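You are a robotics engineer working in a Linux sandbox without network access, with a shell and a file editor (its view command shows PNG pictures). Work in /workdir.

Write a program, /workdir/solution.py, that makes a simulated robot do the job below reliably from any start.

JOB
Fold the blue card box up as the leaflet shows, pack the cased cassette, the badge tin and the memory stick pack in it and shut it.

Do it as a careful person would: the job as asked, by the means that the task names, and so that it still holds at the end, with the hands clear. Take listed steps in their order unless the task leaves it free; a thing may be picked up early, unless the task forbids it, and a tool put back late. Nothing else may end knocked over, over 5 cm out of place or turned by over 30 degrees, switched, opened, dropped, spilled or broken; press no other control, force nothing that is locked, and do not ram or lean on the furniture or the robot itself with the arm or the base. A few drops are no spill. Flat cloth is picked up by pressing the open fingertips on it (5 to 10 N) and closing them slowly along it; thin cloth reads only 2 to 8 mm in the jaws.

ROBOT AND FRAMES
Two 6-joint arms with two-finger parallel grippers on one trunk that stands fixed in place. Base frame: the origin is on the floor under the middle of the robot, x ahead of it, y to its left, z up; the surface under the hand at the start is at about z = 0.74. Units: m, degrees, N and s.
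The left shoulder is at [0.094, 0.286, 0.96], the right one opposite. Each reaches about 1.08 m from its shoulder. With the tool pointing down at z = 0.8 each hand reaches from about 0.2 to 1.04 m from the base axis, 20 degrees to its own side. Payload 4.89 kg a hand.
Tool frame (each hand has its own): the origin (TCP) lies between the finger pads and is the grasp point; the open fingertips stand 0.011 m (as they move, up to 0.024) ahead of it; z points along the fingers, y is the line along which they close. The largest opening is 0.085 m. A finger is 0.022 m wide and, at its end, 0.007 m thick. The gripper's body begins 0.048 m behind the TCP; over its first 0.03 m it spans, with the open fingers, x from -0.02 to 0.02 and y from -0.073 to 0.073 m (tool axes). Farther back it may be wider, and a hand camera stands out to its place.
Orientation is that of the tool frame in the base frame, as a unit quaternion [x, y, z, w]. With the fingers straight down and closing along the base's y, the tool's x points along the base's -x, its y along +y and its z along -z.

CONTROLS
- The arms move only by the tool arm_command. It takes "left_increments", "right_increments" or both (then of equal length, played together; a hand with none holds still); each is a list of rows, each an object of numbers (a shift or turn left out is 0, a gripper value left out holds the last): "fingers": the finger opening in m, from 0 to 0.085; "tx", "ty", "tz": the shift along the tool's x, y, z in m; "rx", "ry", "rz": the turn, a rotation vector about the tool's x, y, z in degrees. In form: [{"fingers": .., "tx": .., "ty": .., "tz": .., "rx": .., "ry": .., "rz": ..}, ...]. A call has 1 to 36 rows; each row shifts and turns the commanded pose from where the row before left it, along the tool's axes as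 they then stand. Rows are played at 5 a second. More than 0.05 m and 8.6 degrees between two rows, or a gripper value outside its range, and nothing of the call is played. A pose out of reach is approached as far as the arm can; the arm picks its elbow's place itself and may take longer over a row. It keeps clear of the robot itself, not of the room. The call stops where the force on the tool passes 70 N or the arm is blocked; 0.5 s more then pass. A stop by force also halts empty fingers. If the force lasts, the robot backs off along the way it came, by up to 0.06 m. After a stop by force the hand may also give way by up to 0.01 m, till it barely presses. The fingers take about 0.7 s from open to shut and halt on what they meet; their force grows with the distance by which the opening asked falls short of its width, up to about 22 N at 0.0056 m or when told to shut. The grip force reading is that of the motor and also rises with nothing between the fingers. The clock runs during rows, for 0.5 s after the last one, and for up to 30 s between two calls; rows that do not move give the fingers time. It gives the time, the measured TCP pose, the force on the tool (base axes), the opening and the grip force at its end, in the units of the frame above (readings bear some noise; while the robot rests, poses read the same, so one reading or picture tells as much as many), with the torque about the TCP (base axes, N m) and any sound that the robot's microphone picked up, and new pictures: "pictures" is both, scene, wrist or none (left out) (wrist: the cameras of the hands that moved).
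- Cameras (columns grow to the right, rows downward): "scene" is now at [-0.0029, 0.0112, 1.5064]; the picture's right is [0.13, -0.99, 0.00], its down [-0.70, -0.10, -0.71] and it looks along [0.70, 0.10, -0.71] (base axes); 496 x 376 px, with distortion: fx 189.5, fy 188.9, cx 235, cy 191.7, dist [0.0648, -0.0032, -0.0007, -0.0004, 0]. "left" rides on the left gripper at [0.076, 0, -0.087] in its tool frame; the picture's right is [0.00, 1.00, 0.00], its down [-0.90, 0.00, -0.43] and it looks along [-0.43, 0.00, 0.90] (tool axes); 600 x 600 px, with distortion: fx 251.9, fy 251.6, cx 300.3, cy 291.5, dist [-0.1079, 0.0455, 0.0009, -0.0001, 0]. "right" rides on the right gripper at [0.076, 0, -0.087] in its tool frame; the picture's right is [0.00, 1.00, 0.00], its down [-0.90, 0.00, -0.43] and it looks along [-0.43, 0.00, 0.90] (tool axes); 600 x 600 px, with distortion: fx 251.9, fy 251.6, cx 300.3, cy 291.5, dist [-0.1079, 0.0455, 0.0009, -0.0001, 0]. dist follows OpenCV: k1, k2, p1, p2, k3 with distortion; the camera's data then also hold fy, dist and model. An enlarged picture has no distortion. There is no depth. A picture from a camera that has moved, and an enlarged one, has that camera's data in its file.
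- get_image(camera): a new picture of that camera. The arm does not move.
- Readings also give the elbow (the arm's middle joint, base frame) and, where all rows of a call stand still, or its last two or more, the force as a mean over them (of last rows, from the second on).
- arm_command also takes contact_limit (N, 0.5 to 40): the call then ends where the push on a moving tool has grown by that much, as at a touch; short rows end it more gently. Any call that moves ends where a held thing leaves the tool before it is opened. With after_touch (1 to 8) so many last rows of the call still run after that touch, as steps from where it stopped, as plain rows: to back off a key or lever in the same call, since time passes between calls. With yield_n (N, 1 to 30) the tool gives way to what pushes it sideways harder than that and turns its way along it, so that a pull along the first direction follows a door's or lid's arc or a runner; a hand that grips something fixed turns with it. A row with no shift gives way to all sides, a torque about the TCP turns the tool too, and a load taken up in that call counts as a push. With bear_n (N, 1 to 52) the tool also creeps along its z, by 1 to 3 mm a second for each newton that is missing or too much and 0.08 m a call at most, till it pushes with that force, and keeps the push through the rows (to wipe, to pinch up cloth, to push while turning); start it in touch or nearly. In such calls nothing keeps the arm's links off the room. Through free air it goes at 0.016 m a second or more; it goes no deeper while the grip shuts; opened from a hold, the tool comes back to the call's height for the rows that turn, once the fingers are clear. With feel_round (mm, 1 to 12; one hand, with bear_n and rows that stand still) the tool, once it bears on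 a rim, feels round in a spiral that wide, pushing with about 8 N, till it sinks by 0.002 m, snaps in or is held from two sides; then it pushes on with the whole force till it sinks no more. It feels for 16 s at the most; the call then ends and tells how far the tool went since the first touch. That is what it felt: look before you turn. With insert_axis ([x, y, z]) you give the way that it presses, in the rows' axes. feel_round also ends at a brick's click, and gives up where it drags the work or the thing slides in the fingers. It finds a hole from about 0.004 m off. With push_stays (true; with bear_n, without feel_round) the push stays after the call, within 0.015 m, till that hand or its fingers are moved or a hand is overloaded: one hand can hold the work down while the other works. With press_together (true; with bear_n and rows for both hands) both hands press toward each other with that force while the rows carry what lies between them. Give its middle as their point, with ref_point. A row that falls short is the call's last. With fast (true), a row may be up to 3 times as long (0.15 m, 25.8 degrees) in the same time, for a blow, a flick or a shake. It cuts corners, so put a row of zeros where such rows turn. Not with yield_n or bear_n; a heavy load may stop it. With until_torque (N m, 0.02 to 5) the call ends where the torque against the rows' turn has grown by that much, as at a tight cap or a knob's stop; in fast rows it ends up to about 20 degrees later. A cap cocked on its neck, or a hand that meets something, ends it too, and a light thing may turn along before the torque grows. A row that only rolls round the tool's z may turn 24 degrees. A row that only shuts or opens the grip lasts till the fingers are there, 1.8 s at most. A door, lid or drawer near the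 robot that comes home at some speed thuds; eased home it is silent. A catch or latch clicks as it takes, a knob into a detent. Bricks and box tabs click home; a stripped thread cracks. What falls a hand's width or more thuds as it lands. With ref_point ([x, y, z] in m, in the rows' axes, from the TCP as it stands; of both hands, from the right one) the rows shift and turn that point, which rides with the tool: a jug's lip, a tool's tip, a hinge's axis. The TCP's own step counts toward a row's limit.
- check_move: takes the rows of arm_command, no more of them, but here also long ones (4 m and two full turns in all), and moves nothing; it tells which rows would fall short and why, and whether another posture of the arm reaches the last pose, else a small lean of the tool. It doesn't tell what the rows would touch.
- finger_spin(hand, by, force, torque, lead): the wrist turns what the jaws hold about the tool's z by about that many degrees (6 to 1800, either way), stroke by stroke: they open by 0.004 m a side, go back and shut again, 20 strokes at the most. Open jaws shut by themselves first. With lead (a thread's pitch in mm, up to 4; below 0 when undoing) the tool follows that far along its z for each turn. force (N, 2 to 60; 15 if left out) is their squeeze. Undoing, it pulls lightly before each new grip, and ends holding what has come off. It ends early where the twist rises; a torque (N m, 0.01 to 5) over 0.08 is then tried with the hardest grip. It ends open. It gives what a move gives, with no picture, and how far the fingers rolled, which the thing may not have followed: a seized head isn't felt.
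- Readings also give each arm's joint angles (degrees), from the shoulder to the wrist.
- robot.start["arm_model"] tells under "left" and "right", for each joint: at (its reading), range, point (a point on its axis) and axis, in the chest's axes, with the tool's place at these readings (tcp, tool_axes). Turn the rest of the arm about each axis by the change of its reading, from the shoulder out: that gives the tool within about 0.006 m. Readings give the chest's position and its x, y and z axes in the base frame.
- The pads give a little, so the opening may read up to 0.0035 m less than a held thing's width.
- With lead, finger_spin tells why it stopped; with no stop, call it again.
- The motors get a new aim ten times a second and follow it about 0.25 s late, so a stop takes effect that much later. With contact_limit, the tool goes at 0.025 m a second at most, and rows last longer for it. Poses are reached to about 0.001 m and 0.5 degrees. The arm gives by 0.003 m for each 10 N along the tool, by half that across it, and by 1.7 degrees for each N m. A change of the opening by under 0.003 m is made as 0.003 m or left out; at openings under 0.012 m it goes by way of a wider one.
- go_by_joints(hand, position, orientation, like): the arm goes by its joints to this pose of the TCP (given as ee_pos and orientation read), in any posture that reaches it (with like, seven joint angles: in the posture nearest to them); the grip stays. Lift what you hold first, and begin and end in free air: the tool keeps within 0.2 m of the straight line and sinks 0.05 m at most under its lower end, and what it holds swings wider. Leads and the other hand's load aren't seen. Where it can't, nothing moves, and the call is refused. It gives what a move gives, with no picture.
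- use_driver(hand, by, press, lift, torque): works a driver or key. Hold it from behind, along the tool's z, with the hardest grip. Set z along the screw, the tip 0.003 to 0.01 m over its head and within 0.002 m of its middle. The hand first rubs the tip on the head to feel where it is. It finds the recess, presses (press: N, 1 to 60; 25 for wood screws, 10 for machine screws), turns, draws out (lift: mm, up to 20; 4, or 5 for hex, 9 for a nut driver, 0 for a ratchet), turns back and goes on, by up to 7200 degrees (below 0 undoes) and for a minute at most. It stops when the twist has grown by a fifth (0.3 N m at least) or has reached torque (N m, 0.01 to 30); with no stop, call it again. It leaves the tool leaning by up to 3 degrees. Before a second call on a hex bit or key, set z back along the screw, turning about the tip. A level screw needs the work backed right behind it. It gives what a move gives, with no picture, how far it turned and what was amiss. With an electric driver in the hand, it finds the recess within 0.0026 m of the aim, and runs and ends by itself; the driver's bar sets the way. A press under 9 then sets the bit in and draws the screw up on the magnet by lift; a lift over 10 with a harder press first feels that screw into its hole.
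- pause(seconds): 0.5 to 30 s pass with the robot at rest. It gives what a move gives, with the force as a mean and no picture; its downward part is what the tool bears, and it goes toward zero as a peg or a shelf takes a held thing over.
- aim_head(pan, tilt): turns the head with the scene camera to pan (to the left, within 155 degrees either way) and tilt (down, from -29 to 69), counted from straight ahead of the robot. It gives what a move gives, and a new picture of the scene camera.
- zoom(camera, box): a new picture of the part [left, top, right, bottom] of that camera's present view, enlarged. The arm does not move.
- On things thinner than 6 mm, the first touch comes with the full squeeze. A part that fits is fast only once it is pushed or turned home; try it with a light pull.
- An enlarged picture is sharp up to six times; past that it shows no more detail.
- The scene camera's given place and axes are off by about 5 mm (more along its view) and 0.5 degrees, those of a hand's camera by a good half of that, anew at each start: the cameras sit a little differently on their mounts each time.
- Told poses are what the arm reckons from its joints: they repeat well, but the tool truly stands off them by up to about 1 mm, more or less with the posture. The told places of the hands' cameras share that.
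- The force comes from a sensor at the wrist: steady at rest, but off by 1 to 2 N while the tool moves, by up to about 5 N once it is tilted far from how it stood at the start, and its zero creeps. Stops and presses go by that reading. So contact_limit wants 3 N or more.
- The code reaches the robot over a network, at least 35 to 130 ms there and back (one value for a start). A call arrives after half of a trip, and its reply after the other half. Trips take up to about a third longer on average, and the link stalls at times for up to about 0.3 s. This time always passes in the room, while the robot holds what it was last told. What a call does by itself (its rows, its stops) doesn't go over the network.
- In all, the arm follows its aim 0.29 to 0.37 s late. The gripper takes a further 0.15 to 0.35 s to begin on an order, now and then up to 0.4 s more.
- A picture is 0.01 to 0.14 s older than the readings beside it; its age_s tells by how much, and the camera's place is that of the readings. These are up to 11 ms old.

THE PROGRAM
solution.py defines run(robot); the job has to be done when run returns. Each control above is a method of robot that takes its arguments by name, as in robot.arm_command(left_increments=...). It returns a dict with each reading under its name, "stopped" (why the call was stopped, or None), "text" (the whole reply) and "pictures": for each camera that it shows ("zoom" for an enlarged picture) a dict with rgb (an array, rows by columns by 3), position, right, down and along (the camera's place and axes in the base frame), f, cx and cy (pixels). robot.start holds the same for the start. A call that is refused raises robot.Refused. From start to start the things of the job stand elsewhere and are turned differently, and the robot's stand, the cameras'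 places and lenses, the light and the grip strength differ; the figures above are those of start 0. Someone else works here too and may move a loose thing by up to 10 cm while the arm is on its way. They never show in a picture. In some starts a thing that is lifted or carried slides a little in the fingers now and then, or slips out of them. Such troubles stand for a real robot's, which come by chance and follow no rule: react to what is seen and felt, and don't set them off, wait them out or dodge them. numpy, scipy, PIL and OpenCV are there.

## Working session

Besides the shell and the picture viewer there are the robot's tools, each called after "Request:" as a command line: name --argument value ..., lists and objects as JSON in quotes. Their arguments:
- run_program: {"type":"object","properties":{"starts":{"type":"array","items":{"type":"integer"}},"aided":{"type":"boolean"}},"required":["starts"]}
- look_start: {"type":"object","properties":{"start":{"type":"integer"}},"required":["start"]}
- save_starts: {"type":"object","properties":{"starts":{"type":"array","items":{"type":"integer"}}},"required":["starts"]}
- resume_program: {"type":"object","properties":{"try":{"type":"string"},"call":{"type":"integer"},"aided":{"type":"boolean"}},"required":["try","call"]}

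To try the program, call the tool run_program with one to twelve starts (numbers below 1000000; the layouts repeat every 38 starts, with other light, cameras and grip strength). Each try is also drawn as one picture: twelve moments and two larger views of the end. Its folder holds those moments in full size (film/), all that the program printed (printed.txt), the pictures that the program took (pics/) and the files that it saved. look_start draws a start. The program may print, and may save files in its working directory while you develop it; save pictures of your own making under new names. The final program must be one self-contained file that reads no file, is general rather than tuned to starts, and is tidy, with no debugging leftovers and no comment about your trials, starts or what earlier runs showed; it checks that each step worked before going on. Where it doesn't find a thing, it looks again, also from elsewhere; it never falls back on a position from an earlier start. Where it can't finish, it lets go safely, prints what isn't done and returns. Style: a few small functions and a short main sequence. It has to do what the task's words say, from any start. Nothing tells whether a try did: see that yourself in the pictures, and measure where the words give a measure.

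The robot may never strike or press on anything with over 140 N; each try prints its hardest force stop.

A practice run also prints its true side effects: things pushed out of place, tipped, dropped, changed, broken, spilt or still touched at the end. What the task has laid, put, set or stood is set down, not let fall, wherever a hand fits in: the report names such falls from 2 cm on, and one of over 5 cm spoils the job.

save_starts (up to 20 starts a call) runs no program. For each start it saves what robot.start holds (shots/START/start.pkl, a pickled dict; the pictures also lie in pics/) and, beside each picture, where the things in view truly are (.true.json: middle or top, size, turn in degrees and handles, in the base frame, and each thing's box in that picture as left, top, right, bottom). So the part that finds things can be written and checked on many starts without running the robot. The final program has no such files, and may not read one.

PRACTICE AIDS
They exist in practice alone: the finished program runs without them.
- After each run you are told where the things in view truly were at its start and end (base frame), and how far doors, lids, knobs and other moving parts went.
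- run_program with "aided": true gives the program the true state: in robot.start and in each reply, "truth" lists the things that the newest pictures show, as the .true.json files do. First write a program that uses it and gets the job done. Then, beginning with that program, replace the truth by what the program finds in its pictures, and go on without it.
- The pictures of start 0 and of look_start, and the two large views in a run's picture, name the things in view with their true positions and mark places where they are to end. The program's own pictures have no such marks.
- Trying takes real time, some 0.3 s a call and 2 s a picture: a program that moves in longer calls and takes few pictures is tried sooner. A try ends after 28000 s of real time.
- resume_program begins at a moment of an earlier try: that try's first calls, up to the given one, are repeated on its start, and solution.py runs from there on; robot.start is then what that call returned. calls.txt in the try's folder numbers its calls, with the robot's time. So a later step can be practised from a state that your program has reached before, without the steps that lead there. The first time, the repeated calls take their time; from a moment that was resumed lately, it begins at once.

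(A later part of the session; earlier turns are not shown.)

```bash
cd /workdir; cat src/f_start.py; cat src/d_bench.py
```

```text
# ------------------------------------------------------------------ bringing the blank before the robot

SIDES_BACK = 135                 # the base's middle behind the table's edge while sides and ears are folded


def survey(bench):
    """find the blank and the table"""
    bench.stand_off()
    bench.aim_head(5, 50)
    bench.search_box(350, range(0, 360, 3))
    bench.look()
    over = bench.square(bench.box['x'], bench.box['y'])
    bench.arms.move({LEFT: over.tip(0, 0, HOVER, attitude(-90))})
    bench.arms.move({LEFT: over.tip(0, 0, 40, attitude(-90))})
    if not bench.arms.move({LEFT: over.tip(0, 0, -40, attitude(-90))}, step=2, limit=4):
        raise Trouble('the table was not felt')
    bench.box['z'] = bench.arms.fingertip(LEFT)[2] - CARD
    bench.calibrate()
    bench.stand_off()
    bench.find_edge()
    bench.find_right_limit()


def working_y(bench):
    return max(-115, bench.right_limit + 190)


def turning_room(bench):
    """The y about which the blank's middle can turn to lie square, and how far left it then sweeps."""
    outline = np.vstack([outline for _, outline in PANELS.values()]) - MIDDLE * Y
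    ys = np.array([outline @ turn(Z, yaw)[1] for yaw in np.linspace(bench.box['yaw'], -90, 20)])
    pivot = max(working_y(bench), bench.right_limit + 10 - ys.min())
    return pivot, pivot + ys.max()


def make_room(bench, beside=15):
    """move the things to pack out of the way"""
    for _ in range(8):
        bench.look()
        swept = max(turning_room(bench)[1] + 15, np.vstack(panel_corners(bench.box))[:, 1].max() + beside)
        moved = False
        for later, name in zip((2, 1, 0), STANCES):
            thing = bench.locate(name)
            line = max(swept, working_y(bench) + (300 if thing.size[2] > 40 else 205))
            half = (thing.size[0] * abs(sin(thing.yaw)) + thing.size[1] * abs(cos(thing.yaw))) / 2
            if thing.place[1] - half < line:
                bench.stand_off()
                least = max(swept, working_y(bench) + 205) + 45
                spot = free_spot(bench, bench.clutter(), max(least, line + 45), least + 90 * later)
                put_aside(bench, bench.seen_from_above(name, thing.place) or bench.locate(name), spot)
                moved = True
        if not moved:
            return
    raise Trouble('the things to pack could not be moved out of the way')


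def drag(bench, shift, swing):
    """One stroke with fingertips pressed on the blank. They slip on it, so they go farther than it does."""
    frame, arms = bench.frame, bench.arms
    middle, left = frame.point(0, MIDDLE), np.sign(sin(frame.yaw + swing / 2))
    spots = {LEFT: frame.point(72 * left, -52), RIGHT: frame.point(-68 * left, 235)} if swing else {LEFT: frame.origin}

    def pose(hand, share, z):
        place = middle + share * shift / 0.85 + turn(Z, share * swing / 0.9) @ (spots[hand] - middle)
        return Frame(place, -90).tip(0, 0, z, attitude(90 * hand, 12, 90 - 90 * hand), 40)

    arms.move({hand: [pose(hand, 0, 120), pose(hand, 0, 14)] for hand in spots})
    arms.move({hand: pose(hand, 0, -1) for hand in spots}, step=4)
    shares = np.linspace(0, 1, int(np.linalg.norm(shift) / 20 + abs(swing) / 7) + 2)[1:]
    arms.move({hand: [pose(hand, share, -1) for share in shares] for hand in spots})
    bench.box['yaw'] += swing
    bench.box['x'], bench.box['y'], _ = middle + shift - bench.frame.axes @ Y * MIDDLE


def find_dragged(bench):
    bench.step_aside()
    bench.search_box(60, bench.box['yaw'] + np.arange(-24, 25, 2))
    bench.look()


def bring_blank(bench):
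    """lay the blank square before the robot"""
    bench.look()
    for _ in range(40):
        swing = -90 - bench.box['yaw']
        shift = (bench.spot(bench.edge + SIDES_BACK + MIDDLE, turning_room(bench)[0])
                 - bench.frame.point(0, MIDDLE))
        distance = np.linalg.norm(shift)
        if distance < 20 and abs(swing) < 8:
            return bench.calibrate()
        if distance > 45 or abs(swing) < 8:
            drag(bench, shift * min(1, 110 / distance), 0)
        else:
            drag(bench, shift, np.clip(swing, -30, 30))
        find_dragged(bench)
    raise Trouble('the blank does not follow the fingers')


# ------------------------------------------------------------------ what is known, and looking

PLACE = {'x': 10, 'y': 10, 'yaw': 5}
HOVER = 140                      # fingertips' height for moving about and looking down


class Bench:
    """The robot, and what it has found out about the table, the box and the things to pack."""

    def __init__(self, robot):
        self.robot, self.arms = robot, Arms(robot)
        self.mounts = {'scene': np.zeros(6), 'left': np.zeros(6)}
        self.box = {'x': 650.0, 'y': -50.0, 'z': 740.0, 'yaw': -90.0, **dict.fromkeys(PANELS, 0.0)}
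        self.scene = self.edge = self.right_limit = None
        self.last_seen = {}
        self.slack = {**PLACE, 'scene': (1, 1, 12, 1, 1, 1)}     # what a measurement may change, and how far

    @property
    def frame(self):
        return Frame([self.box['x'], self.box['y'], self.box['z']], self.box['yaw'])

    def spot(self, x, y):
        return np.array([x, y, self.box['z']])

    def square(self, x, y):
        """The frame of a box that stands at x, y, square to the table with its lid away from the robot."""
        return Frame(self.spot(x, y), -90)

    def aim_head(self, pan, tilt):
        self.scene = View(self.robot.aim_head(pan=pan, tilt=tilt)['pictures']['scene'], 'scene', self.mounts)

    def close_up(self, points, margin):
        """An enlarged picture of the scene camera that holds these points."""
        size = np.array(self.scene.rgb.shape[1::-1])
        pixels = self.scene.project(np.vstack([np.vstack(points) + margin * way for way in (X, -X, Y, -Y)]))
        span = size * np.clip((np.ptp(pixels, axis=0) / size).max(), 0.125, 1)
        corner = np.clip((pixels.min(0) + pixels.max(0) - span) / 2, 0, size - span)
        reply = self.robot.zoom(camera='scene', box=[int(round(c)) for c in (*corner, *(corner + span))])
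        return View(reply['pictures']['zoom'], 'scene', self.mounts)

    def overview(self):
        return self.close_up([self.spot(self.edge or 450, -450), self.spot(self.edge or 450, 650),
                              self.spot(1000, 0)], 30)

    def hand_view(self):
        return View(self.robot.get_image(camera='left')['pictures']['left'], 'left', self.mounts)

    def rise(self):
        for hand in NAME:
            self.arms.lift(hand, self.box['z'] + HOVER - 20, 25)

    def stand_off(self):
        """Both hands back and to the sides, so that the whole table shows."""
        self.rise()
        self.arms.move({hand: self.square(300, 0).tip(500 * hand, 0, 300, attitude(0), WIDE) for hand in NAME})
        self.arms.take_stock()

    def step_aside(self):
        """Both hands up and either side of the box."""
        self.rise()
        ys = np.vstack(panel_corners(self.box))[:, 1]
        self.arms.move({hand: self.square(max(self.box['x'], 520), y).tip(130 * hand, 0, 170, attitude(90 * hand))
                        for hand, y in ((LEFT, ys.max()), (RIGHT, ys.min()))})
        self.arms.take_stock()

    def search_box(self, reach, yaws):
        """Find the box anew by its blue silhouette."""
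        view = self.overview()
        solids = panel_corners({**self.box, 'x': 0, 'y': 0, 'z': 0, 'yaw': 0})
        place = self.frame.origin
        for span in (reach, 30):
            _, place, yaw = match(view, np.dstack([view.blue()] * 2), solids, place, span, yaws, 4)
        self.box.update(x=place[0], y=place[1], yaw=nearest(float(yaw), -150))

    def measure(self, creases, reaches):
        view = self.close_up(panel_corners(self.box), 25)
        box = fit([view], self.box, self.slack, reaches)
        for name in creases:
            box[name] = best_angle(view, box, name)
        box = fit([view], box, {**self.slack, **dict.fromkeys(creases, 5)}, (4, 3, 3))
        shown, due = agreement(view, box)
        if shown > 0.45 * due:
            self.box = box
        return shown > 0.45 * due

    def look(self, *creases):
        """Measure where the box is, and these creases. If it does not show there, look for it again."""
        self.step_aside()
        if self.measure(creases, (12, 6, 4)):
            return
        for pan, tilt in ((5, 50), (-8, 44), (5, 50)):
            self.stand_off()
            self.aim_head(pan, tilt)
            self.search_box(350, range(0, 360, 3))
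            if self.measure(creases, (16, 10, 6, 4)):
                return
        raise Trouble('the box is not to be seen in the shape that it should have')

    def calibrate(self):
        """Tie the cameras to the arms: the hand looks at the flat blank from three sides."""
        for _ in range(3):
            self.look()
            self.arms.move({RIGHT: self.square(450, -550).tip(0, 0, 200, attitude(90))})
            views, before = [self.close_up(panel_corners(self.box), 25)], dict(self.mounts)
            for spin in (-90, 0, 90):
                self.arms.move({LEFT: self.square(self.box['x'], self.box['y']).tip(0, 0, 130, attitude(spin), WIDE)})
                views.append(self.hand_view())
            self.arms.move({LEFT: self.square(self.box['x'], self.box['y']).tip(-150, 0, 150, attitude(0))})
            box = fit(views, self.box, {**PLACE, 'scene': 5, 'left': 3}, (16, 10, 6, 4, 3, 3))
            if all(shown > 0.45 * due for shown, due in (agreement(view, box) for view in views)):
                self.box, self.slack = box, PLACE
                return
            self.mounts.update(before)
        raise Trouble('the cameras do not agree on where the blank lies')

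    def find_edge(self):
        """The table's front edge: the upper of the two steps in colour that its face makes."""
        view = self.close_up([self.spot(x, self.box['y'] + y) for x in (350, 620) for y in (-330, 330)], 0)
        xs, ys = np.arange(350.0, 620), self.box['y'] + np.arange(-330.0, 330, 3)
        top = np.log(view.top_view(view.rgb, xs, ys, self.box['z']) + 6)
        steps = np.linalg.norm(np.median(top[4:] - top[:-4], 1), axis=1)
        peaks = [i for i in range(3, len(steps) - 3) if steps[i] == steps[i - 3:i + 4].max() > 0.4 * steps.max()]
        if steps.max() < 0.15 or not peaks:
            raise Trouble("the table's edge is not to be seen")
        self.edge = xs[max(i for i in peaks if i < steps.argmax() + 25) + 2]

    def clutter(self, dark=0):
        """Points of the table, 5 mm apart, where something other than the blank shows, or where it is this dark."""
        view = self.overview()
        xs, ys = self.edge + np.arange(10.0, 440, 5), np.arange(-600.0, 750, 5)
        foreign = (np.hypot(*view.off_table()) > 0.14) & (cv2.dilate(view.blue(), np.ones((5, 5))) < 0.9)
        foreign, light = (view.top_view(image, xs, ys, self.box['z']) for image in (foreign, view.rgb[..., 0]))
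        taken = np.uint8((foreign > 0.5) | (light < dark * np.median(light)))
        rows, columns = np.nonzero(cv2.morphologyEx(taken, cv2.MORPH_OPEN, np.ones((3, 3))))
        return np.column_stack([xs[rows], ys[columns]])

    def find_right_limit(self):
        """The y at which what lies to the right of the blank begins."""
        ys = self.clutter()[:, 1]
        self.right_limit = ys[ys < self.frame.point(0, MIDDLE)[1] - 100].max(initial=-600)

    def hover(self, place, height=HOVER):
        """The left hand over a place, or as near to that as it reaches, with its camera looking at it."""
        place = place - unit(place - shoulder(place)) * max(0, np.linalg.norm(place - shoulder(place)) - 850)
        self.arms.lift(LEFT, self.box['z'] + height - 20, 25)
        self.arms.move({LEFT: Frame(place, -90).tip(0, 0, height, attitude(0), WIDE)})

    def seen_from_above(self, name, place, reach=30):
        self.hover(place)
        thing = find_thing(self.hand_view(), name, [place], reach, True)[0]
        if thing.score < (0.69 if thing.size[1] > 60 else 0.6):     # any broad red thing half fits a flat cassette
            return None
        self.last_seen[name] = thing.place
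        return thing

    def locate(self, name):
        """Find a thing with the scene camera and confirm it with the hand's; the hand stays above it."""
        expected = self.last_seen.get(name, self.frame.origin)
        tiles = [self.spot(self.edge + x, y) for x in (60, 210, 360) for y in range(-300, 700, 150)]
        for _ in range(2):
            self.stand_off()
            found = find_thing(self.overview(), name, tiles, 85, False)
            found.sort(key=lambda thing: np.linalg.norm(thing.place - expected) / 2500 - thing.score)
            tried = []
            for guess in found:
                if len(tried) < 3 and guess.score > 0.2 and all(np.linalg.norm(guess.place - p) > 40 for p in tried):
                    tried.append(guess.place)
                    thing = self.seen_from_above(name, guess.place) or self.seen_from_above(name, guess.place, 110)
                    if thing:
                        return thing
        for place in sorted(tiles, key=lambda place: np.linalg.norm(place - expected))[:12]:
            thing = self.seen_from_above(name, place, 85)
            if thing:
                return thing
        raise Trouble('the %s is not to be seen' % name)


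def shoulder(place):
    """Where the left arm's first axis passes the height of a place."""
    return np.array([60, 420, place[2]])
```

```bash
cd /workdir; cat src/b_model.py src/c_vision.py src/e_things.py
```

```text
# ------------------------------------------------------------------ the blank, as the leaflet draws it

def both_ways(half):
    """A panel that is symmetric about v, from its right half; its first edge is its hinge."""
    return [(-half[0][0], half[0][1])] + half + [(-u, v) for u, v in half[:0:-1]]


def blank_panels():
    """For each panel its parent and its flat outline, which begins with the hinge."""
    panels = {
        'base': (None, both_ways([(96.5, -76.5), (96.5, 76.5)])),
        'front wall': ('base', both_ways([(98.7, -76.5), (98.7, -122)])),
        'wall top': ('front wall', both_ways([(94.5, -122), (94.5, -128.3)])),
        'inner wall': ('wall top', both_ways([(94.5, -128.3), (91.5, -172.5)])),
        'back wall': ('base', both_ways([(97.5, 76.5), (97.5, 122.3)])),
        'lid': ('back wall', both_ways([(93.3, 122.3), (93.3, 265.5)])),
        'flap': ('lid', both_ways([(87.7, 265.5), (77, 303.3)]))}
    for s, name in NAME.items():
        for part, parent, outline in (
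                ('side', 'base', [(96.5, -73.5), (96.5, 73.5), (142, 73.5), (142, -73.5)]),
                ('front ear', name + ' side',
                 [(100.5, -73.5), (140.7, -73.5), (140.7, -112), (130.5, -132.5), (100.5, -132.5)]),
                ('back ear', name + ' side',
                 [(100.5, 73.5), (140.7, 73.5), (140.7, 105), (130.5, 125.5), (100.5, 125.5)]),
                ('wing', 'lid', [(93.3, 128), (93.3, 259), (130.3, 245), (130.3, 169), (125, 158),
                                 (117, 144), (108, 135), (100, 130)])):
            panels[f'{name} {part}'] = parent, [(s * u, v) for u, v in outline]
    return {name: (parent, np.array([(u, v, CARD / 2) for u, v in outline]))
            for name, (parent, outline) in panels.items()}


def outward(outline):
    """The outward normals of a convex outline's edges."""
    normals = unit(np.cross(np.roll(outline, -1, 0) - outline, Z))
    return normals * np.sign(normals[0] @ (outline[0] - outline.mean(0)))


def within(name, points, margin=0):
    return (points @ NORMALS[name].T < (PANELS[name][1] * NORMALS[name]).sum(1) + margin).all(1)


def border_samples():
    """Points along every panel's border: panel, place, outward normal, and whether it is a cut edge."""
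    samples = [(name, a + (b - a) * t, normal) for name, (_, outline) in PANELS.items()
               for a, b, normal in zip(outline, np.roll(outline, -1, 0), NORMALS[name])
               for t in np.linspace(0, 1, int(np.linalg.norm(b - a) / 5) + 2)[1:-1]]
    names, points, normals = map(np.array, zip(*samples))
    cut = ~np.any([within(name, points + normals) for name in PANELS], 0)
    return names, points + 0.7 * normals * ~cut[:, None], normals, cut


PANELS = blank_panels()
NORMALS = {name: outward(outline) for name, (_, outline) in PANELS.items()}
OWNER, BORDER, BORDER_NORMAL, IS_CUT = border_samples()
MIDDLE = 65                      # v of the flat blank's middle
RIM = 47.5                       # height of the folded walls


def placements(box):
    """Each panel's rotation and shift, for a box given by x, y, z, yaw and its crease angles.

    'base' is the tray's tilt about the back crease; like 'back wall' it counts from the table.
    """
    def hinged(parent, pivot, rotation):
        return parent[0] @ rotation, parent[1] + parent[0] @ (pivot - rotation @ pivot)

    level = turn(Z, box['yaw']), np.array([box['x'], box['y'], box['z']])
    placed = {'base': hinged(level, PANELS['back wall'][1][0], turn(X, -box['base']))}
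    for name, (parent, outline) in PANELS.items():
        if parent:
            placed[name] = hinged(level if name == 'back wall' else placed[parent], outline[0],
                                  turn(np.cross(Z, NORMALS[name][0]), box[name]))
    return placed


def carried_by(name):
    """A panel and those that swing with it."""
    return [name] + [other for child, (parent, _) in PANELS.items()
                     if parent == name and child != 'back wall' for other in carried_by(child)]


def panel_corners(box):
    return [PANELS[name][1] @ rotation.T + shift for name, (rotation, shift) in placements(box).items()]


def first_hit(placed, eye, points):
    """How far before each point the line of sight from the eye meets card (-inf: nowhere)."""
    before = np.full(len(points), -np.inf)
    for name, (rotation, shift) in placed.items():
        start, rays = (eye - shift) @ rotation, unit(points - eye) @ rotation
        length = (CARD / 2 + np.sign(start[2] - CARD / 2) * CARD / 2 - start[2]) / (rays[:, 2] + 1e-12)
        hit = within(name, start + rays * length[:, None])
        before[hit] = np.maximum(before, np.linalg.norm(points - eye, axis=1) - length)[hit]
    return before


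# ------------------------------------------------------------------ pictures

BROWN = np.float32([0.26, -0.42])                # about the table's log red/green and log blue/green


class View:
    """A picture, its camera, and the correction for the way that camera sits on its mount.

    Its tint tells how much redder and how much bluer each pixel is than the brown table.
    """

    def __init__(self, picture, camera, mounts):
        self.picture, self.camera, self.mounts = picture, camera, mounts
        self.rgb = cv2.GaussianBlur(picture['rgb'].astype(np.float32), (0, 0), 0.7)
        self.axes = np.array([picture['right'], picture['down'], picture['along']])
        self.eye = 1000 * np.array(picture['position']) + mounts[camera][:3] @ self.axes
        red, green, blue = np.moveaxis(self.rgb + 6, -1, 0)
        self.tint = np.dstack([np.log(red / green), np.log(blue / green)])
        pixels = self.project(np.mgrid[520:950:6, -600:700:6, 740:741].reshape(3, 1, -1).T)
        samples = sample(np.dstack([self.tint, red]), pixels)
        brown = (np.linalg.norm(samples[..., :2] - BROWN, axis=2) < 0.25) & (np.abs(samples[..., 2] - 145) < 105)
        if camera != 'scene':
            brown &= pixels[..., 1] < picture['cy']              # the gripper fills the lower half
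        self.tint -= np.median(samples[brown, :2], 0) if brown.sum() > 30 else BROWN

    def project(self, points, mount=None):
        mount = self.mounts[self.camera] if mount is None else mount
        picture = self.picture
        seen = ((points - 1000 * np.array(picture['position'])) @ self.axes.T - mount[:3]) @ turn(mount[3:], 0.1)
        x, y = np.moveaxis(seen[..., :2] / np.maximum(seen[..., 2:], 1), -1, 0)
        if picture.get('dist') is not None:
            k1, k2, p1, p2, k3 = picture['dist']
            r = x * x + y * y
            gain = 1 + r * (k1 + r * (k2 + r * k3))
            x, y = (x * gain + 2 * p1 * x * y + p2 * (r + 2 * x * x),
                    y * gain + 2 * p2 * x * y + p1 * (r + 2 * y * y))
        return np.stack([picture['f'] * x + picture['cx'], picture.get('fy', picture['f']) * y + picture['cy']], -1)

    def top_view(self, image, xs, ys, z):
        """An image of this view, resampled on a level grid (rows: x, columns: y)."""
        return sample(image, self.project(np.stack(np.broadcast_arrays(xs[:, None], ys, z), -1)))

    def blue(self):
        redder, bluer = np.moveaxis(self.tint, -1, 0)
        return ramp(bluer - redder, 0.55, 0.75) * ramp(bluer, 0.25, 0.35) * ramp(self.rgb[..., 0], 245, 225)

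    def teal(self):
        redder, bluer = np.moveaxis(self.tint, -1, 0)
        return ramp(-redder, 0.35, 0.5) * ramp(bluer, 0.3, 0.2)

    def off_table(self):
        """The tint against the table close by, which changes with the light on it."""
        def blur(image):
            small = cv2.resize(image, None, fx=0.2, fy=0.2, interpolation=cv2.INTER_AREA)
            return cv2.resize(cv2.GaussianBlur(small, (0, 0), 5), image.shape[1::-1]).reshape(image.shape)

        table_tint = np.zeros(2, np.float32)
        for _ in range(2):
            table = np.float32(np.linalg.norm(self.tint - table_tint, axis=2) < 0.13)
            table = cv2.erode(table, np.ones((3, 3)))[..., None]
            table_tint = (blur(self.tint * table) + 0.03 * table_tint) / (blur(table) + 0.03)
        return np.moveaxis(self.tint - table_tint, -1, 0)


def sample(image, pixels):
    pixels = np.clip(pixels, -10, 5000).astype(np.float32)
    return cv2.remap(image.astype(np.float32), pixels[..., 0], pixels[..., 1], cv2.INTER_LINEAR)


def ramp(value, low, high):
    return np.clip((value - low) / (high - low), 0, 1)


def match(view, evidence, solids, around, reach, yaws, cell):
    """Slide the silhouette of convex solids over the table; gives the best score, place and yaw.

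    `evidence` has two layers: what should fill the silhouette, and what should not lie round it.
    """
    def shadow(solid):
        rays = around + solid - view.eye
        return ((view.eye + rays * ((around[2] - view.eye[2]) / rays[:, 2:]) - around) / cell)[:, 1::-1]

    shadows = {yaw: [shadow(solid @ turn(Z, yaw).T) for solid in solids] for yaw in yaws}
    border, span = int(np.ceil(8 / cell)), int(reach / cell)
    half = int(max(np.abs(points).max() for parts in shadows.values() for points in parts)) + border + 2
    steps = cell * np.arange(-half - span, half + span + 1)
    top = view.top_view(evidence, around[0] + steps, around[1] + steps, around[2])
    best = -np.inf, around, 0
    for yaw, parts in shadows.items():
        stamp = np.zeros((2 * half + 1, 2 * half + 1), np.uint8)
        for points in parts:
            cv2.fillConvexPoly(stamp, cv2.convexHull(np.int32(16 * (points + half))), 1, shift=4)
        ring = cv2.dilate(stamp, cv2.getStructuringElement(cv2.MORPH_ELLIPSE, (2 * border + 1,) * 2)) - stamp
        kernel = np.dstack([stamp / stamp.sum(), -(ring / ring.sum())]).astype(np.float32)
        scores = cv2.matchTemplate(top, kernel, cv2.TM_CCORR)
        _, score, _, (column, row) = cv2.minMaxLoc(scores)
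        if score > best[0]:
            best = score, around + cell * np.array([row - span, column - span, 0]), yaw
    return best


def border_points(placed, chosen, faces):
    """Where the chosen border samples lie, on the inner (+1) or the outer (-1) face of the card."""
    points = BORDER[chosen] + faces[:, None] * Z * CARD / 2
    for name, (rotation, shift) in placed.items():
        own = OWNER[chosen] == name
        points[own] = points[own] @ rotation.T + shift
    return points


def find_edges(view, box, reach):
    """Pair the model's visible blue borders with borders in the picture, up to `reach` pixels off.

    Gives the samples' indices, their faces, their normals in the picture, the pixels found and
    how far off these are (inf: none found).
    """
    placed = placements(box)
    rotations = np.array([placed[name][0] for name in OWNER])
    out, up = np.einsum('nij,nj->ni', rotations, BORDER_NORMAL), rotations[:, :, 2]
    sight = unit(view.eye - border_points(placed, slice(None), np.zeros(len(OWNER))))
    facing = (sight * up).sum(1)
    points = border_points(placed, slice(None), np.sign(facing))
    pixels = view.project(points)
    along = unit(view.project(points + np.cross(out, up)) - pixels)
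    normals = along[:, ::-1] * [1, -1]
    normals *= np.sign(((view.project(points + out) - pixels) * normals).sum(1))[:, None]
    shows_cut = IS_CUT & ((sight * out).sum(1) > 0.45)
    chosen = np.flatnonzero(
        (np.abs(facing) > 0.12) & (first_hit(placed, view.eye, points - out) < 2)
        & (shows_cut & (first_hit(placed, view.eye, points + 1.5 * out) < 1)
           | np.isinf(first_hit(placed, view.eye, points + 3.5 * out)))
        & (np.abs(pixels / view.rgb.shape[1::-1] - 0.5) < 0.49).all(1))
    if not len(chosen):
        return chosen, facing[chosen], normals[chosen], pixels[chosen], facing[chosen]
    pixels, normals, along = pixels[chosen], normals[chosen], along[chosen]
    offsets = np.arange(-reach - 1.5, reach + 1.6, 0.25)
    line = pixels[:, None] + offsets[:, None] * normals[:, None]
    layers = np.dstack([view.rgb[..., 2] - view.rgb[..., 0], view.blue()])
    profile = np.mean([sample(layers, line + k * along[:, None]) for k in (-2, -1, 0, 1, 2)], 0)
    drop = (profile[:, 3:-9, 0] - profile[:, 9:-3, 0]) * (profile[:, :-12, 1] > 0.5) * (profile[:, 12:, 1] < 0.6)
    best = np.argmax(drop / (1 + (offsets[6:-6] / (2 * reach)) ** 2), 1)
    off = offsets[6:-6][best]
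    found = (drop.max(1) > 6) & (np.abs(off) < reach)
    return chosen, np.sign(facing[chosen]), normals, pixels + off[:, None] * normals, np.where(found, off, np.inf)


def agreement(view, box, panels=PANELS):
    """Of these panels' borders that should show: how many do, and how many there are."""
    chosen, _, _, _, off = find_edges(view, box, 3)
    off = off[np.isin(OWNER[chosen], list(panels))]
    return np.exp(-(off / 1.5) ** 2).sum(), len(off)


def best_angle(view, box, name):
    """The angle of a crease at which the panels that it carries agree best with the picture."""
    def score(angle):
        shown, due = agreement(view, {**box, name: angle}, carried_by(name))
        return shown - 0.4 * due - abs(angle - box[name]) / 20

    return max(np.arange(-15.0, 126, 1.5), key=score)


def fit(views, box, spread, reaches=(8, 4, 3, 3)):
    """Refine the box's values (and cameras' mounts) named in `spread`, which tells how far off each may be."""
    values = {**box, **views[0].mounts}
    prior = np.hstack([values[key] for key in spread])
    scale = np.hstack([np.broadcast_to(spread[key], np.shape(values[key])) for key in spread])
    ends = np.cumsum([np.size(values[key]) for key in spread])

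    def unpack(vector):
        return {**values, **{key: part if len(part) > 1 else part[0]
                             for key, part in zip(spread, np.split(vector, ends))}}

    def misfit(vector):
        trial = unpack(vector)
        placed = placements(trial)
        return np.hstack([((view.project(border_points(placed, chosen, faces), trial[view.camera]) - pixels)
                           * normals).sum(1) for view, (chosen, faces, normals, pixels) in zip(views, pairs)]
                         + [(vector - prior) / scale])

    vector = prior
    for reach in reaches:
        pairs = [[part[np.isfinite(edges[-1])] for part in edges[:-1]]
                 for edges in (find_edges(view, values, reach) for view in views)]
        vector = least_squares(misfit, vector, loss='cauchy', f_scale=reach / 4, x_scale=scale, max_nfev=8).x
        values = unpack(vector)
        views[0].mounts.update({camera: values[camera] for camera in views[0].mounts})
    return {key: values[key] for key in box}


# The things to pack, each with the ways it may lie: length, width (between the jaws) and height.
CASSETTE, TIN, PACK = 'cased cassette', 'badge tin', 'memory stick pack'
STANCES = {CASSETTE: [(109, 17, 70), (109, 70, 17)], TIN: [(51, 51, 18)], PACK: [(78, 34, 17), (78, 17, 34)]}
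Thing = namedtuple('Thing', 'score name size place yaw')


def thing_evidence(view, name):
    """Where a thing's colours show: the cassette red, the tin grey, the pack yellow, and all white in glare."""
    redder, bluer = view.off_table()
    other = 1 - np.maximum(view.blue(), ramp(-redder, 0.4, 0.5))
    foreign = ramp(np.hypot(redder, bluer), 0.08, 0.16) * other
    pale = ramp(bluer, 0.06, 0.14) * other
    if name == CASSETTE:
        own = np.maximum(ramp(redder, 0.12, 0.28), pale * ramp(view.rgb[..., 0], 130, 170))
    elif name == TIN:
        own = pale * ramp(-redder, 0.04, 0.1)
    else:
        own = np.max([ramp(-redder, 0.04, 0.1) * ramp(-0.5 * redder - bluer, 0, 0.06),
                      ramp(-redder - bluer, 0.15, 0.3), foreign * ramp(view.rgb[..., 1], 225, 240)], 0) * other
    return np.dstack([own, np.maximum(1.2 * own, 0.4 * foreign)])


def thing_solid(name, size):
    """What shows in a thing's colours: only the top of the tin, whose side mirrors the table."""
    length, width, height = size
    if name == TIN:
        return np.array([(length / 2 * cos(a), width / 2 * sin(a), height) for a in range(0, 360, 15)])
    return np.array([(u * length / 2, v * width / 2, z) for u in (-1, 1) for v in (-1, 1)
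                     for z in (0, height)])


def find_thing(view, name, places, reach, fine):
    """The best match of a thing near each of these places, the best of them first."""
    evidence, found = thing_evidence(view, name), []
    for size in STANCES[name]:
        solids = [thing_solid(name, size)]
        for place in places:
            score, place, yaw = match(view, evidence, solids, place, reach, [0] if name == TIN else range(0, 180, 10), 3)
            for span in (6, 2, 1) if fine else ():
                yaws = [0] if name == TIN else yaw + np.arange(-span, span + 1)
                score, place, yaw = match(view, evidence, solids, place, 6 + span, yaws, 0.75)
            found.append(Thing(score, name, size, place, nearest(yaw, -10, 180)))
    return sorted(found, key=lambda thing: -thing.score)


# ------------------------------------------------------------------ carrying the loose things

LOW = 30                         # things are carried this high over the table


def holding(thing):
    """Gives the function that tells the hand's pose for the thing's underside at a place and yaw,
    rolled to its left."""
    away = thing.place - shoulder(thing.place)
    lean = np.clip((np.linalg.norm(away) - 850) / 4, 0, 20) * (unit(away) @ turn(Z, thing.yaw) @ X)
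    height = max(thing.size[2] - 16, 4) + FINGER * abs(sin(lean))

    def pose(place, yaw, lift=0, opening=None, roll=0):
        position, rotation, _ = Frame(0 * Z, yaw).tip(0, 0, height, attitude(-90, lean, 180), 0, thing.size[1])
        rolled = turn(turn(Z, yaw) @ X, -roll)
        return Pose(place + rolled @ position + Z * (lift + thing.size[1] / 2 * sin(roll)), rolled @ rotation, opening)
    return pose


def is_held(arms, thing):
    return abs(arms.opening(LEFT) - thing.size[1] + 1) < 4


def draw_out(bench, thing):
    """Draw a thing that the fingers cannot get round into the open, with the fingertips on its top."""
    bench.stand_off()
    points = np.vstack([bench.clutter(0.45), border_points(placements(bench.box), slice(None), 0 * IS_CUT)[:, :2]])
    offsets = (points - thing.place[:2] - [thing.size[2] / 2, 0]) @ turn(Z, thing.yaw)[:2, :2]
    others = points[(np.abs(offsets) > np.array(thing.size[:2]) / 2 + 12).any(1)]
    spots = [thing.place + 40 * turn(Z, angle) @ X for angle in range(0, 360, 15)]
    spot = min((spot for spot in spots if spot[0] > min(bench.edge + 60, thing.place[0])),
               key=lambda spot: np.exp(-((others - spot[:2]) ** 2).sum(1) / 60 ** 2).sum())
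    top = Frame(thing.place, thing.yaw).tip(0, 0, thing.size[2], attitude(-90), 8)
    bench.arms.move({LEFT: raised(top, 100)})
    bench.arms.press(LEFT, top, 10)
    bench.arms.move({LEFT: Pose(bench.arms.aim[LEFT].position + spot - thing.place)}, step=10, limit=20)


def pick_up(bench, thing):
    """Take a thing across its width and lift it a little. Gives False, with an empty hand, if that fails."""
    arms, pose = bench.arms, holding(thing)
    opening = min(thing.size[1] + 18, WIDE)
    arms.move({LEFT: pose(thing.place, thing.yaw, 90 - thing.size[2] / 2, opening)})
    if arms.move({LEFT: pose(thing.place, thing.yaw)}, step=5, limit=7):
        again = bench.seen_from_above(thing.name, thing.place)
        if again and np.linalg.norm(again.place - thing.place) < 6:
            draw_out(bench, again)
        return False
    arms.grip(LEFT, 0)
    if is_held(arms, thing):
        lost = arms.move({LEFT: pose(thing.place, thing.yaw, LOW)}, step=10, carrying=True)
        if not lost and is_held(arms, thing):
            return True
        arms.move({LEFT: pose(thing.place, thing.yaw)}, step=3, limit=5)
    arms.grip(LEFT, opening)
    return False


def carry(bench, name, path):
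    """Move the held thing along a path; False if it leaves the fingers."""
    arms, width = bench.arms, bench.arms.opening(LEFT)
    if arms.move({LEFT: path}, step=25, twist=6, carrying=True) or arms.opening(LEFT) < width - 5:
        bench.last_seen[name] = bench.spot(*arms.fingertip(LEFT)[:2])
        return False
    return True


def set_down(bench, thing, pose):
    """Lower the held thing until it stands on something, and let go."""
    bench.arms.move({LEFT: raised(pose, 16)}, step=5, limit=5)
    bench.arms.move({LEFT: raised(pose, -4)}, step=1.5, limit=4)
    bench.arms.grip(LEFT, thing.size[1] + 10)
    bench.last_seen[thing.name] = bench.spot(*pose.position[:2])
    bench.rise()


def free_spot(bench, clutter, least_y, wanted_y):
    """A place along the table's front edge with room for a thing and the fingers."""
    spots = [np.array([bench.edge + x, y]) for x in (70, 80, 90) for y in np.arange(least_y, 700, 10)]
    spots = [spot for spot in spots if np.linalg.norm((clutter - spot) / [70, 60], axis=1).min(initial=9) > 1]
    if not spots:
        raise Trouble('there is no room to put a thing aside')
    return bench.spot(*min(spots, key=lambda spot: abs(spot[1] - wanted_y) + spot[0] / 10))


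def put_aside(bench, thing, spot):
    pose = holding(thing)
    if pick_up(bench, thing) and carry(bench, thing.name, [
            pose(bench.spot(spot[0], thing.place[1]), 0, LOW), pose(spot, 0, LOW)]):
        set_down(bench, thing, pose(spot, 0))
```

```bash
cd /workdir; cat src/g_fold.py src/h_front.py
```

```text
# ------------------------------------------------------------------ folding the tray

def pinch_side(bench, z, lean):
    """Take the right side wall between the right hand's fingers; False if it is not there."""
    arms, tilt = bench.arms, bench.box['base']
    arms.move({RIGHT: [wall_pose(bench.frame, tilt, 110, lean, 40), wall_pose(bench.frame, tilt, z, lean, 40)]})
    arms.grip(RIGHT, 0)
    if not 1 < arms.opening(RIGHT) < 8:
        arms.grip(RIGHT, 40)
        return False
    return True


def wall_pose(frame, tilt, z, lean, opening=None):
    """The right hand astride the right side wall, z above the tray's floor, with the tray tilted."""
    back, up = -10 - 76.5, z - CARD / 2
    return frame.tip(97, 76.5 + back * cos(tilt) + up * sin(tilt), CARD / 2 - back * sin(tilt) + up * cos(tilt),
                     attitude(0, lean - tilt, 270), opening, 0)


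def slide(bench, x, y):
    """Bring the box to x, y, square to the table, by its right side wall."""
    goal = bench.square(x, y)
    for _ in range(4):
        if np.linalg.norm((bench.frame.origin - goal.origin) / [2, 6, 1]) < 1 and abs(bench.box['yaw'] + 90) < 1:
            return
        if pinch_side(bench, 14, 0):
            bench.arms.move({RIGHT: wall_pose(goal, 0, 14, 0)}, step=15, twist=5)
            bench.arms.grip(RIGHT, 40)
            bench.box.update(x=x, y=y, yaw=-90.0)
        bench.look()
    raise Trouble('the box could not be slid into place')


def bend(bench, name, goal, over, wait, stroke, also=()):
    """Repeat a folding stroke, each time farther, until the crease rests at its goal."""
    for _ in range(4):
        stroke(over, wait)
        bench.box[name] = goal + 2.0
        bench.look(name, *also)
        if bench.box[name] >= goal:
            return
        if bench.box[name] > goal / 2:
            over, wait = min(over + (goal + 2 - bench.box[name]) / 0.6, max(over, 170)), wait + 3
    if bench.box[name] < goal - 10:
        raise Trouble('the %s springs back to %.0f degrees' % (name, bench.box[name]))


def raise_panel(bench, name, worker, length, radius, holder_lean=20, force=24):
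    """The stroke for a panel that lies flat on the table: one hand holds the card down behind its crease,
    the other lifts the free edge by friction, gets under it and bends it over."""
    arms, holder = bench.arms, -worker
    outline, away = PANELS[name][1], -NORMALS[name][0]

    def stroke(over, wait):
        middle = outline[:2].mean(0) if 'wing' not in name else [outline[0, 0], 207, 0]
        crease = Frame(bench.frame.point(*middle[:2]), bench.box['yaw'] + np.degrees(np.arctan2(away[1], away[0])))
        hold = crease.tip(-128, 0, CARD + FINGER * sin(holder_lean), attitude(-90, holder_lean, 180), WIDE)

        def upright(u, z):
            return crease.tip(u + FINGER, 0, z, attitude(90))

        def leaning(u, z):
            return crease.tip(u + 10.6, 0, z - 2.8, attitude(90, 15, 0))

        def on_face(angle, at, below=0):
            return leaning(at * cos(angle) + 1.5 * sin(angle) - below * sin(15),
                           1.5 + at * sin(angle) - 1.5 * cos(angle) - below * cos(15))

        arms.move({worker: upright(length + 11, 90), holder: raised(hold, 85)})
        arms.press(holder, hold, 38)
        if bench.box[name] < 15:
            arms.move({worker: upright(length + 11, 6)})
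            arms.move({worker: upright(length + 11, -1.5)}, step=3)
            arms.push(worker, upright(length, -1.5), -crease.axes[:, 0], force)
            overdrive = (arms.pose(worker).position - arms.aim[worker].position) @ crease.axes[:, 0]
            arms.move({worker: [upright((length - overdrive) * cos(a), (length - overdrive) * sin(a))
                                for a in range(7, 58, 7)]})
            arms.move({worker: [upright((length + 3) * cos(50), length * sin(50)),
                                upright(length + 8, 0.73 * length)]}, step=5)
        arms.move({worker: leaning(length + 5, 7)}, step=10)
        arms.move({worker: [on_face(a, length, length - radius) for a in range(22, 76, 6)]
                   + [on_face(a, radius) for a in np.linspace(78, over, 10)]})
        arms.wait(wait)
        arms.move({worker: [on_face(a, radius) for a in np.linspace(over, 70, 8)] + [leaning(30, 90)]})
        arms.move({holder: raised(hold, 6)}, step=5)
    return stroke


def fold_sides(bench):
    """fold the side walls up"""
    for hand in (RIGHT, LEFT):
        side = NAME[hand] + ' side'
        bend(bench, side, 83, 151, 12, raise_panel(bench, side, hand, 45.5, 35),
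             (NAME[hand] + ' front ear', NAME[hand] + ' back ear'))
        slide(bench, bench.edge + SIDES_BACK, working_y(bench))


def turn_ear(bench, hand, end):
    """The stroke that turns an ear of a raised side inward; then it nudges the side upright again."""
    arms = bench.arms

    def stroke(over, wait):
        frame, outward_azimuth = bench.frame, 90 - 90 * hand
        held = attitude(90 * hand, 5, outward_azimuth)
        hold = frame.tip(-40 * hand, 0, CARD + FINGER * sin(20), attitude(-90 * hand, 20, outward_azimuth + 180), WIDE)

        def on_ear(angle, z=20):
            normal = np.array([cos(angle), sin(angle)])
            u, v = ([99 - 34 * sin(angle), 73.5 + 34 * cos(angle)] + 1.5 * normal
                    + np.clip(3 * normal, -1, 1) * [10.5, 11])
            return frame.tip(hand * u, end * v, z, held)

        arms.move({hand: on_ear(-35, 90), -hand: raised(hold, 85)})
        arms.press(-hand, hold, 25)
        arms.move({hand: [on_ear(-35)] + [on_ear(a) for a in np.linspace(-35, over, 22)]})
        arms.wait(wait)
        arms.move({hand: [on_ear(a) for a in np.linspace(over, 65, 8)] + [on_ear(65, 70)]
                   + [frame.tip(122 * hand, 0, z, held) for z in (70, 30)]})
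        arms.move({hand: [frame.tip(u * hand, 0, 30, held) for u in (106, 122)]}, step=4)
        arms.move({-hand: raised(hold, 6)}, step=5)
    return stroke


def fold_ears(bench):
    """turn the four ears in"""
    for hand in (RIGHT, LEFT):
        for end, ear in ((-1, ' front ear'), (1, ' back ear')):
            bend(bench, NAME[hand] + ear, 84, 160, 5, turn_ear(bench, hand, end), [NAME[hand] + ' side'])


FRONT_BACK = 105                 # the base's middle behind the table's edge while the front is folded
FRONT, INNER = -76.5, -128.3     # v of the front wall's crease, and of the inner wall's while that lies flat


def poking(frame, u, v, z, lean):
    """The shut left fingers leaning toward the robot, with the far corner of their tip at u, v, z."""
    return frame.tip(u, v - 6.5 * cos(lean), z - 6.5 * sin(lean), attitude(-90, lean, 270))


def under_panel(frame, u, crease, radius, angle, lean, beyond=0):
    """The left fingers on the outside of a panel that juts over the table's edge, their tip `beyond` that point."""
    return poking(frame, u, crease - radius * cos(angle) - 1.5 * sin(angle) + beyond * sin(lean),
                  1.5 + radius * sin(angle) - 1.5 * cos(angle) - beyond * cos(lean), lean)


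def holding_floor(frame, hand, v):
    """Shut fingers on the tray's floor, leaning out of the other hand's way."""
    return frame.tip(15 * hand, v, 7, attitude(90 * hand, 22, 90 - 30 * hand))


def crease_inner_wall(bench):
    """crease the inner wall so that it will roll in"""
    arms = bench.arms

    def stroke(over, wait):
        frame, early = bench.frame, bench.box['inner wall'] < 35
        over = min(over, 94 if early else 165)
        hold = frame.tip(40, -116, CARD, attitude(180)) if early else holding_floor(frame, RIGHT, -20)

        def on_face(angle):
            return under_panel(frame, -40, INNER, np.interp(angle, [80, 105, 150], [33, 27, 30]), angle,
                               20 if early else 15)

        arms.move({LEFT: poking(frame, -40, -195, 110, 35), RIGHT: raised(hold, 90)})
        arms.move({LEFT: [poking(frame, -40, v, -35, 35) for v in (-195, -158)]})
        arms.press(RIGHT, hold, 35)
        arms.move({LEFT: [under_panel(frame, -40, INNER, 46, a, 35 - a / 4, 26 - a / 5) for a in range(0, 61, 10)]
                   + [on_face(a) for a in np.linspace(70, over, 10)]}, step=5)
        arms.wait(wait)
        arms.move({LEFT: [on_face(a) for a in np.linspace(over, 70, 6)] + [poking(frame, -40, -185, 30, 20)]})
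        arms.move({RIGHT: raised(hold, 6)}, step=5)

    slide(bench, bench.edge + SIDES_BACK, working_y(bench))
    bend(bench, 'inner wall', 38, 94, 3, stroke)
    bend(bench, 'inner wall', 76, 160, 6, stroke)


def raise_front(bench):
    """The stroke that lifts the front wall from under its overhang."""
    arms = bench.arms

    def stroke(over, wait):
        frame, over = bench.frame, min(over, 95)
        hold = holding_floor(frame, RIGHT, 55)
        arms.move({LEFT: poking(frame, 0, -170, 110, 35), RIGHT: raised(hold, 85)})
        arms.move({LEFT: [poking(frame, 0, -170, 10, 35), poking(frame, 0, -140, -13, 35)]})
        arms.press(RIGHT, hold, 35)
        arms.move({LEFT: [under_panel(frame, 0, FRONT, 52, a, 35 - a / 5, 18) for a in range(0, 61, 10)]
                   + [under_panel(frame, 0, FRONT, 35, a, 20) for a in np.linspace(70, over, 4)]}, step=5)
        arms.wait(wait)
        arms.move({LEFT: [under_panel(frame, 0, FRONT, 35, a, 20) for a in (80, 65, 50, 40)]
                   + [poking(frame, 0, -140, 30, 20)]})
        arms.move({RIGHT: raised(hold, 6)}, step=5)
    return stroke


def roll_in(bench, hand):
    """One hand stands the front wall up and pinches the inner wall down; the other presses the tabs home."""
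    arms, frame = bench.arms, bench.frame

    def jaws(v, z, opening, lean):
        return frame.tip(15 * hand, v + opening / 2 * cos(lean), z + opening / 2 * sin(lean),
                         attitude(90 * hand, lean, 270), opening)

    def on_inner_wall(slope):
        lean = np.interp(slope, [20, 75], [25, 0])
        v = np.interp(slope, [50, 90], [-75, -70.5]) + 37 * cos(slope) + 1.5 * sin(slope)
        z = np.interp(slope, [50, 90], [52.5, 49]) - 37 * sin(slope) + 1.5 * cos(slope)
        opening = (v + 77.5) / cos(lean)
        return jaws(-77.5, z - opening * sin(lean), opening, lean)

    hold = holding_floor(frame, -hand, 55)
    ridge = frame.tip(-65 * hand, -73, 55, attitude(-90 * hand, 30, 90 + 90 * hand))
    arms.move({hand: jaws(-125, 90, 80, 25), -hand: raised(hold, 85)})
    arms.press(-hand, hold, 35)
    arms.move({hand: jaws(-120, 25, 80, 25)}, step=20)
    arms.move({hand: [jaws(-100, 25, 80, 25), jaws(-77.5, 36, 70, 25)]}, step=5)
    arms.move({hand: [jaws(-77.5, 38, 55, 25), jaws(-77.5, 38, 44, 25)]
               + [on_inner_wall(slope) for slope in range(0, 81, 5) for _ in range(2)]
               + [on_inner_wall(90)._replace(opening=0)] * 4}, step=3, twist=3)
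    arms.move({-hand: raised(hold, 25)}, step=10)
    arms.move({-hand: [frame.tip(-60 * hand, 40, 90, attitude(-90 * hand, 30, 90 + 90 * hand)), raised(ridge, 22)]})
    arms.press(-hand, ridge, 45)
    arms.grip(hand, 35)
    arms.lift(hand, frame.origin[2] + 110)
    arms.move({-hand: raised(ridge, 10)}, step=5)


def press_ridge(bench):
    """Press the wall top level above both tabs."""
    for u in (-45, 45):
        ridge = bench.frame.tip(u, -70, RIM + 1, attitude(0))
        bench.arms.move({RIGHT: raised(ridge, 30)})
        bench.arms.press(RIGHT, ridge, 52)
        bench.arms.move({RIGHT: raised(ridge, 15)}, step=5)


def fold_front(bench):
    """fold the front wall up and roll it over until its tabs click home"""
    slide(bench, bench.edge + FRONT_BACK, working_y(bench))
    bend(bench, 'front wall', 42, 93, 5, raise_front(bench))
    bench.arms.heard = ''
    for hand in (LEFT, RIGHT, LEFT, RIGHT):
        roll_in(bench, hand)
        bench.box.update(dict.fromkeys(carried_by('front wall') + carried_by('left side')
                                       + carried_by('right side'), 90.0))
        bench.look('front wall')
        if bench.box['front wall'] > 80:
            press_ridge(bench)
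            if bench.arms.heard.count('click') >= 2:
                return bench.look()
    if bench.box['front wall'] < 80:
        raise Trouble("the inner wall's tabs do not hold")
```

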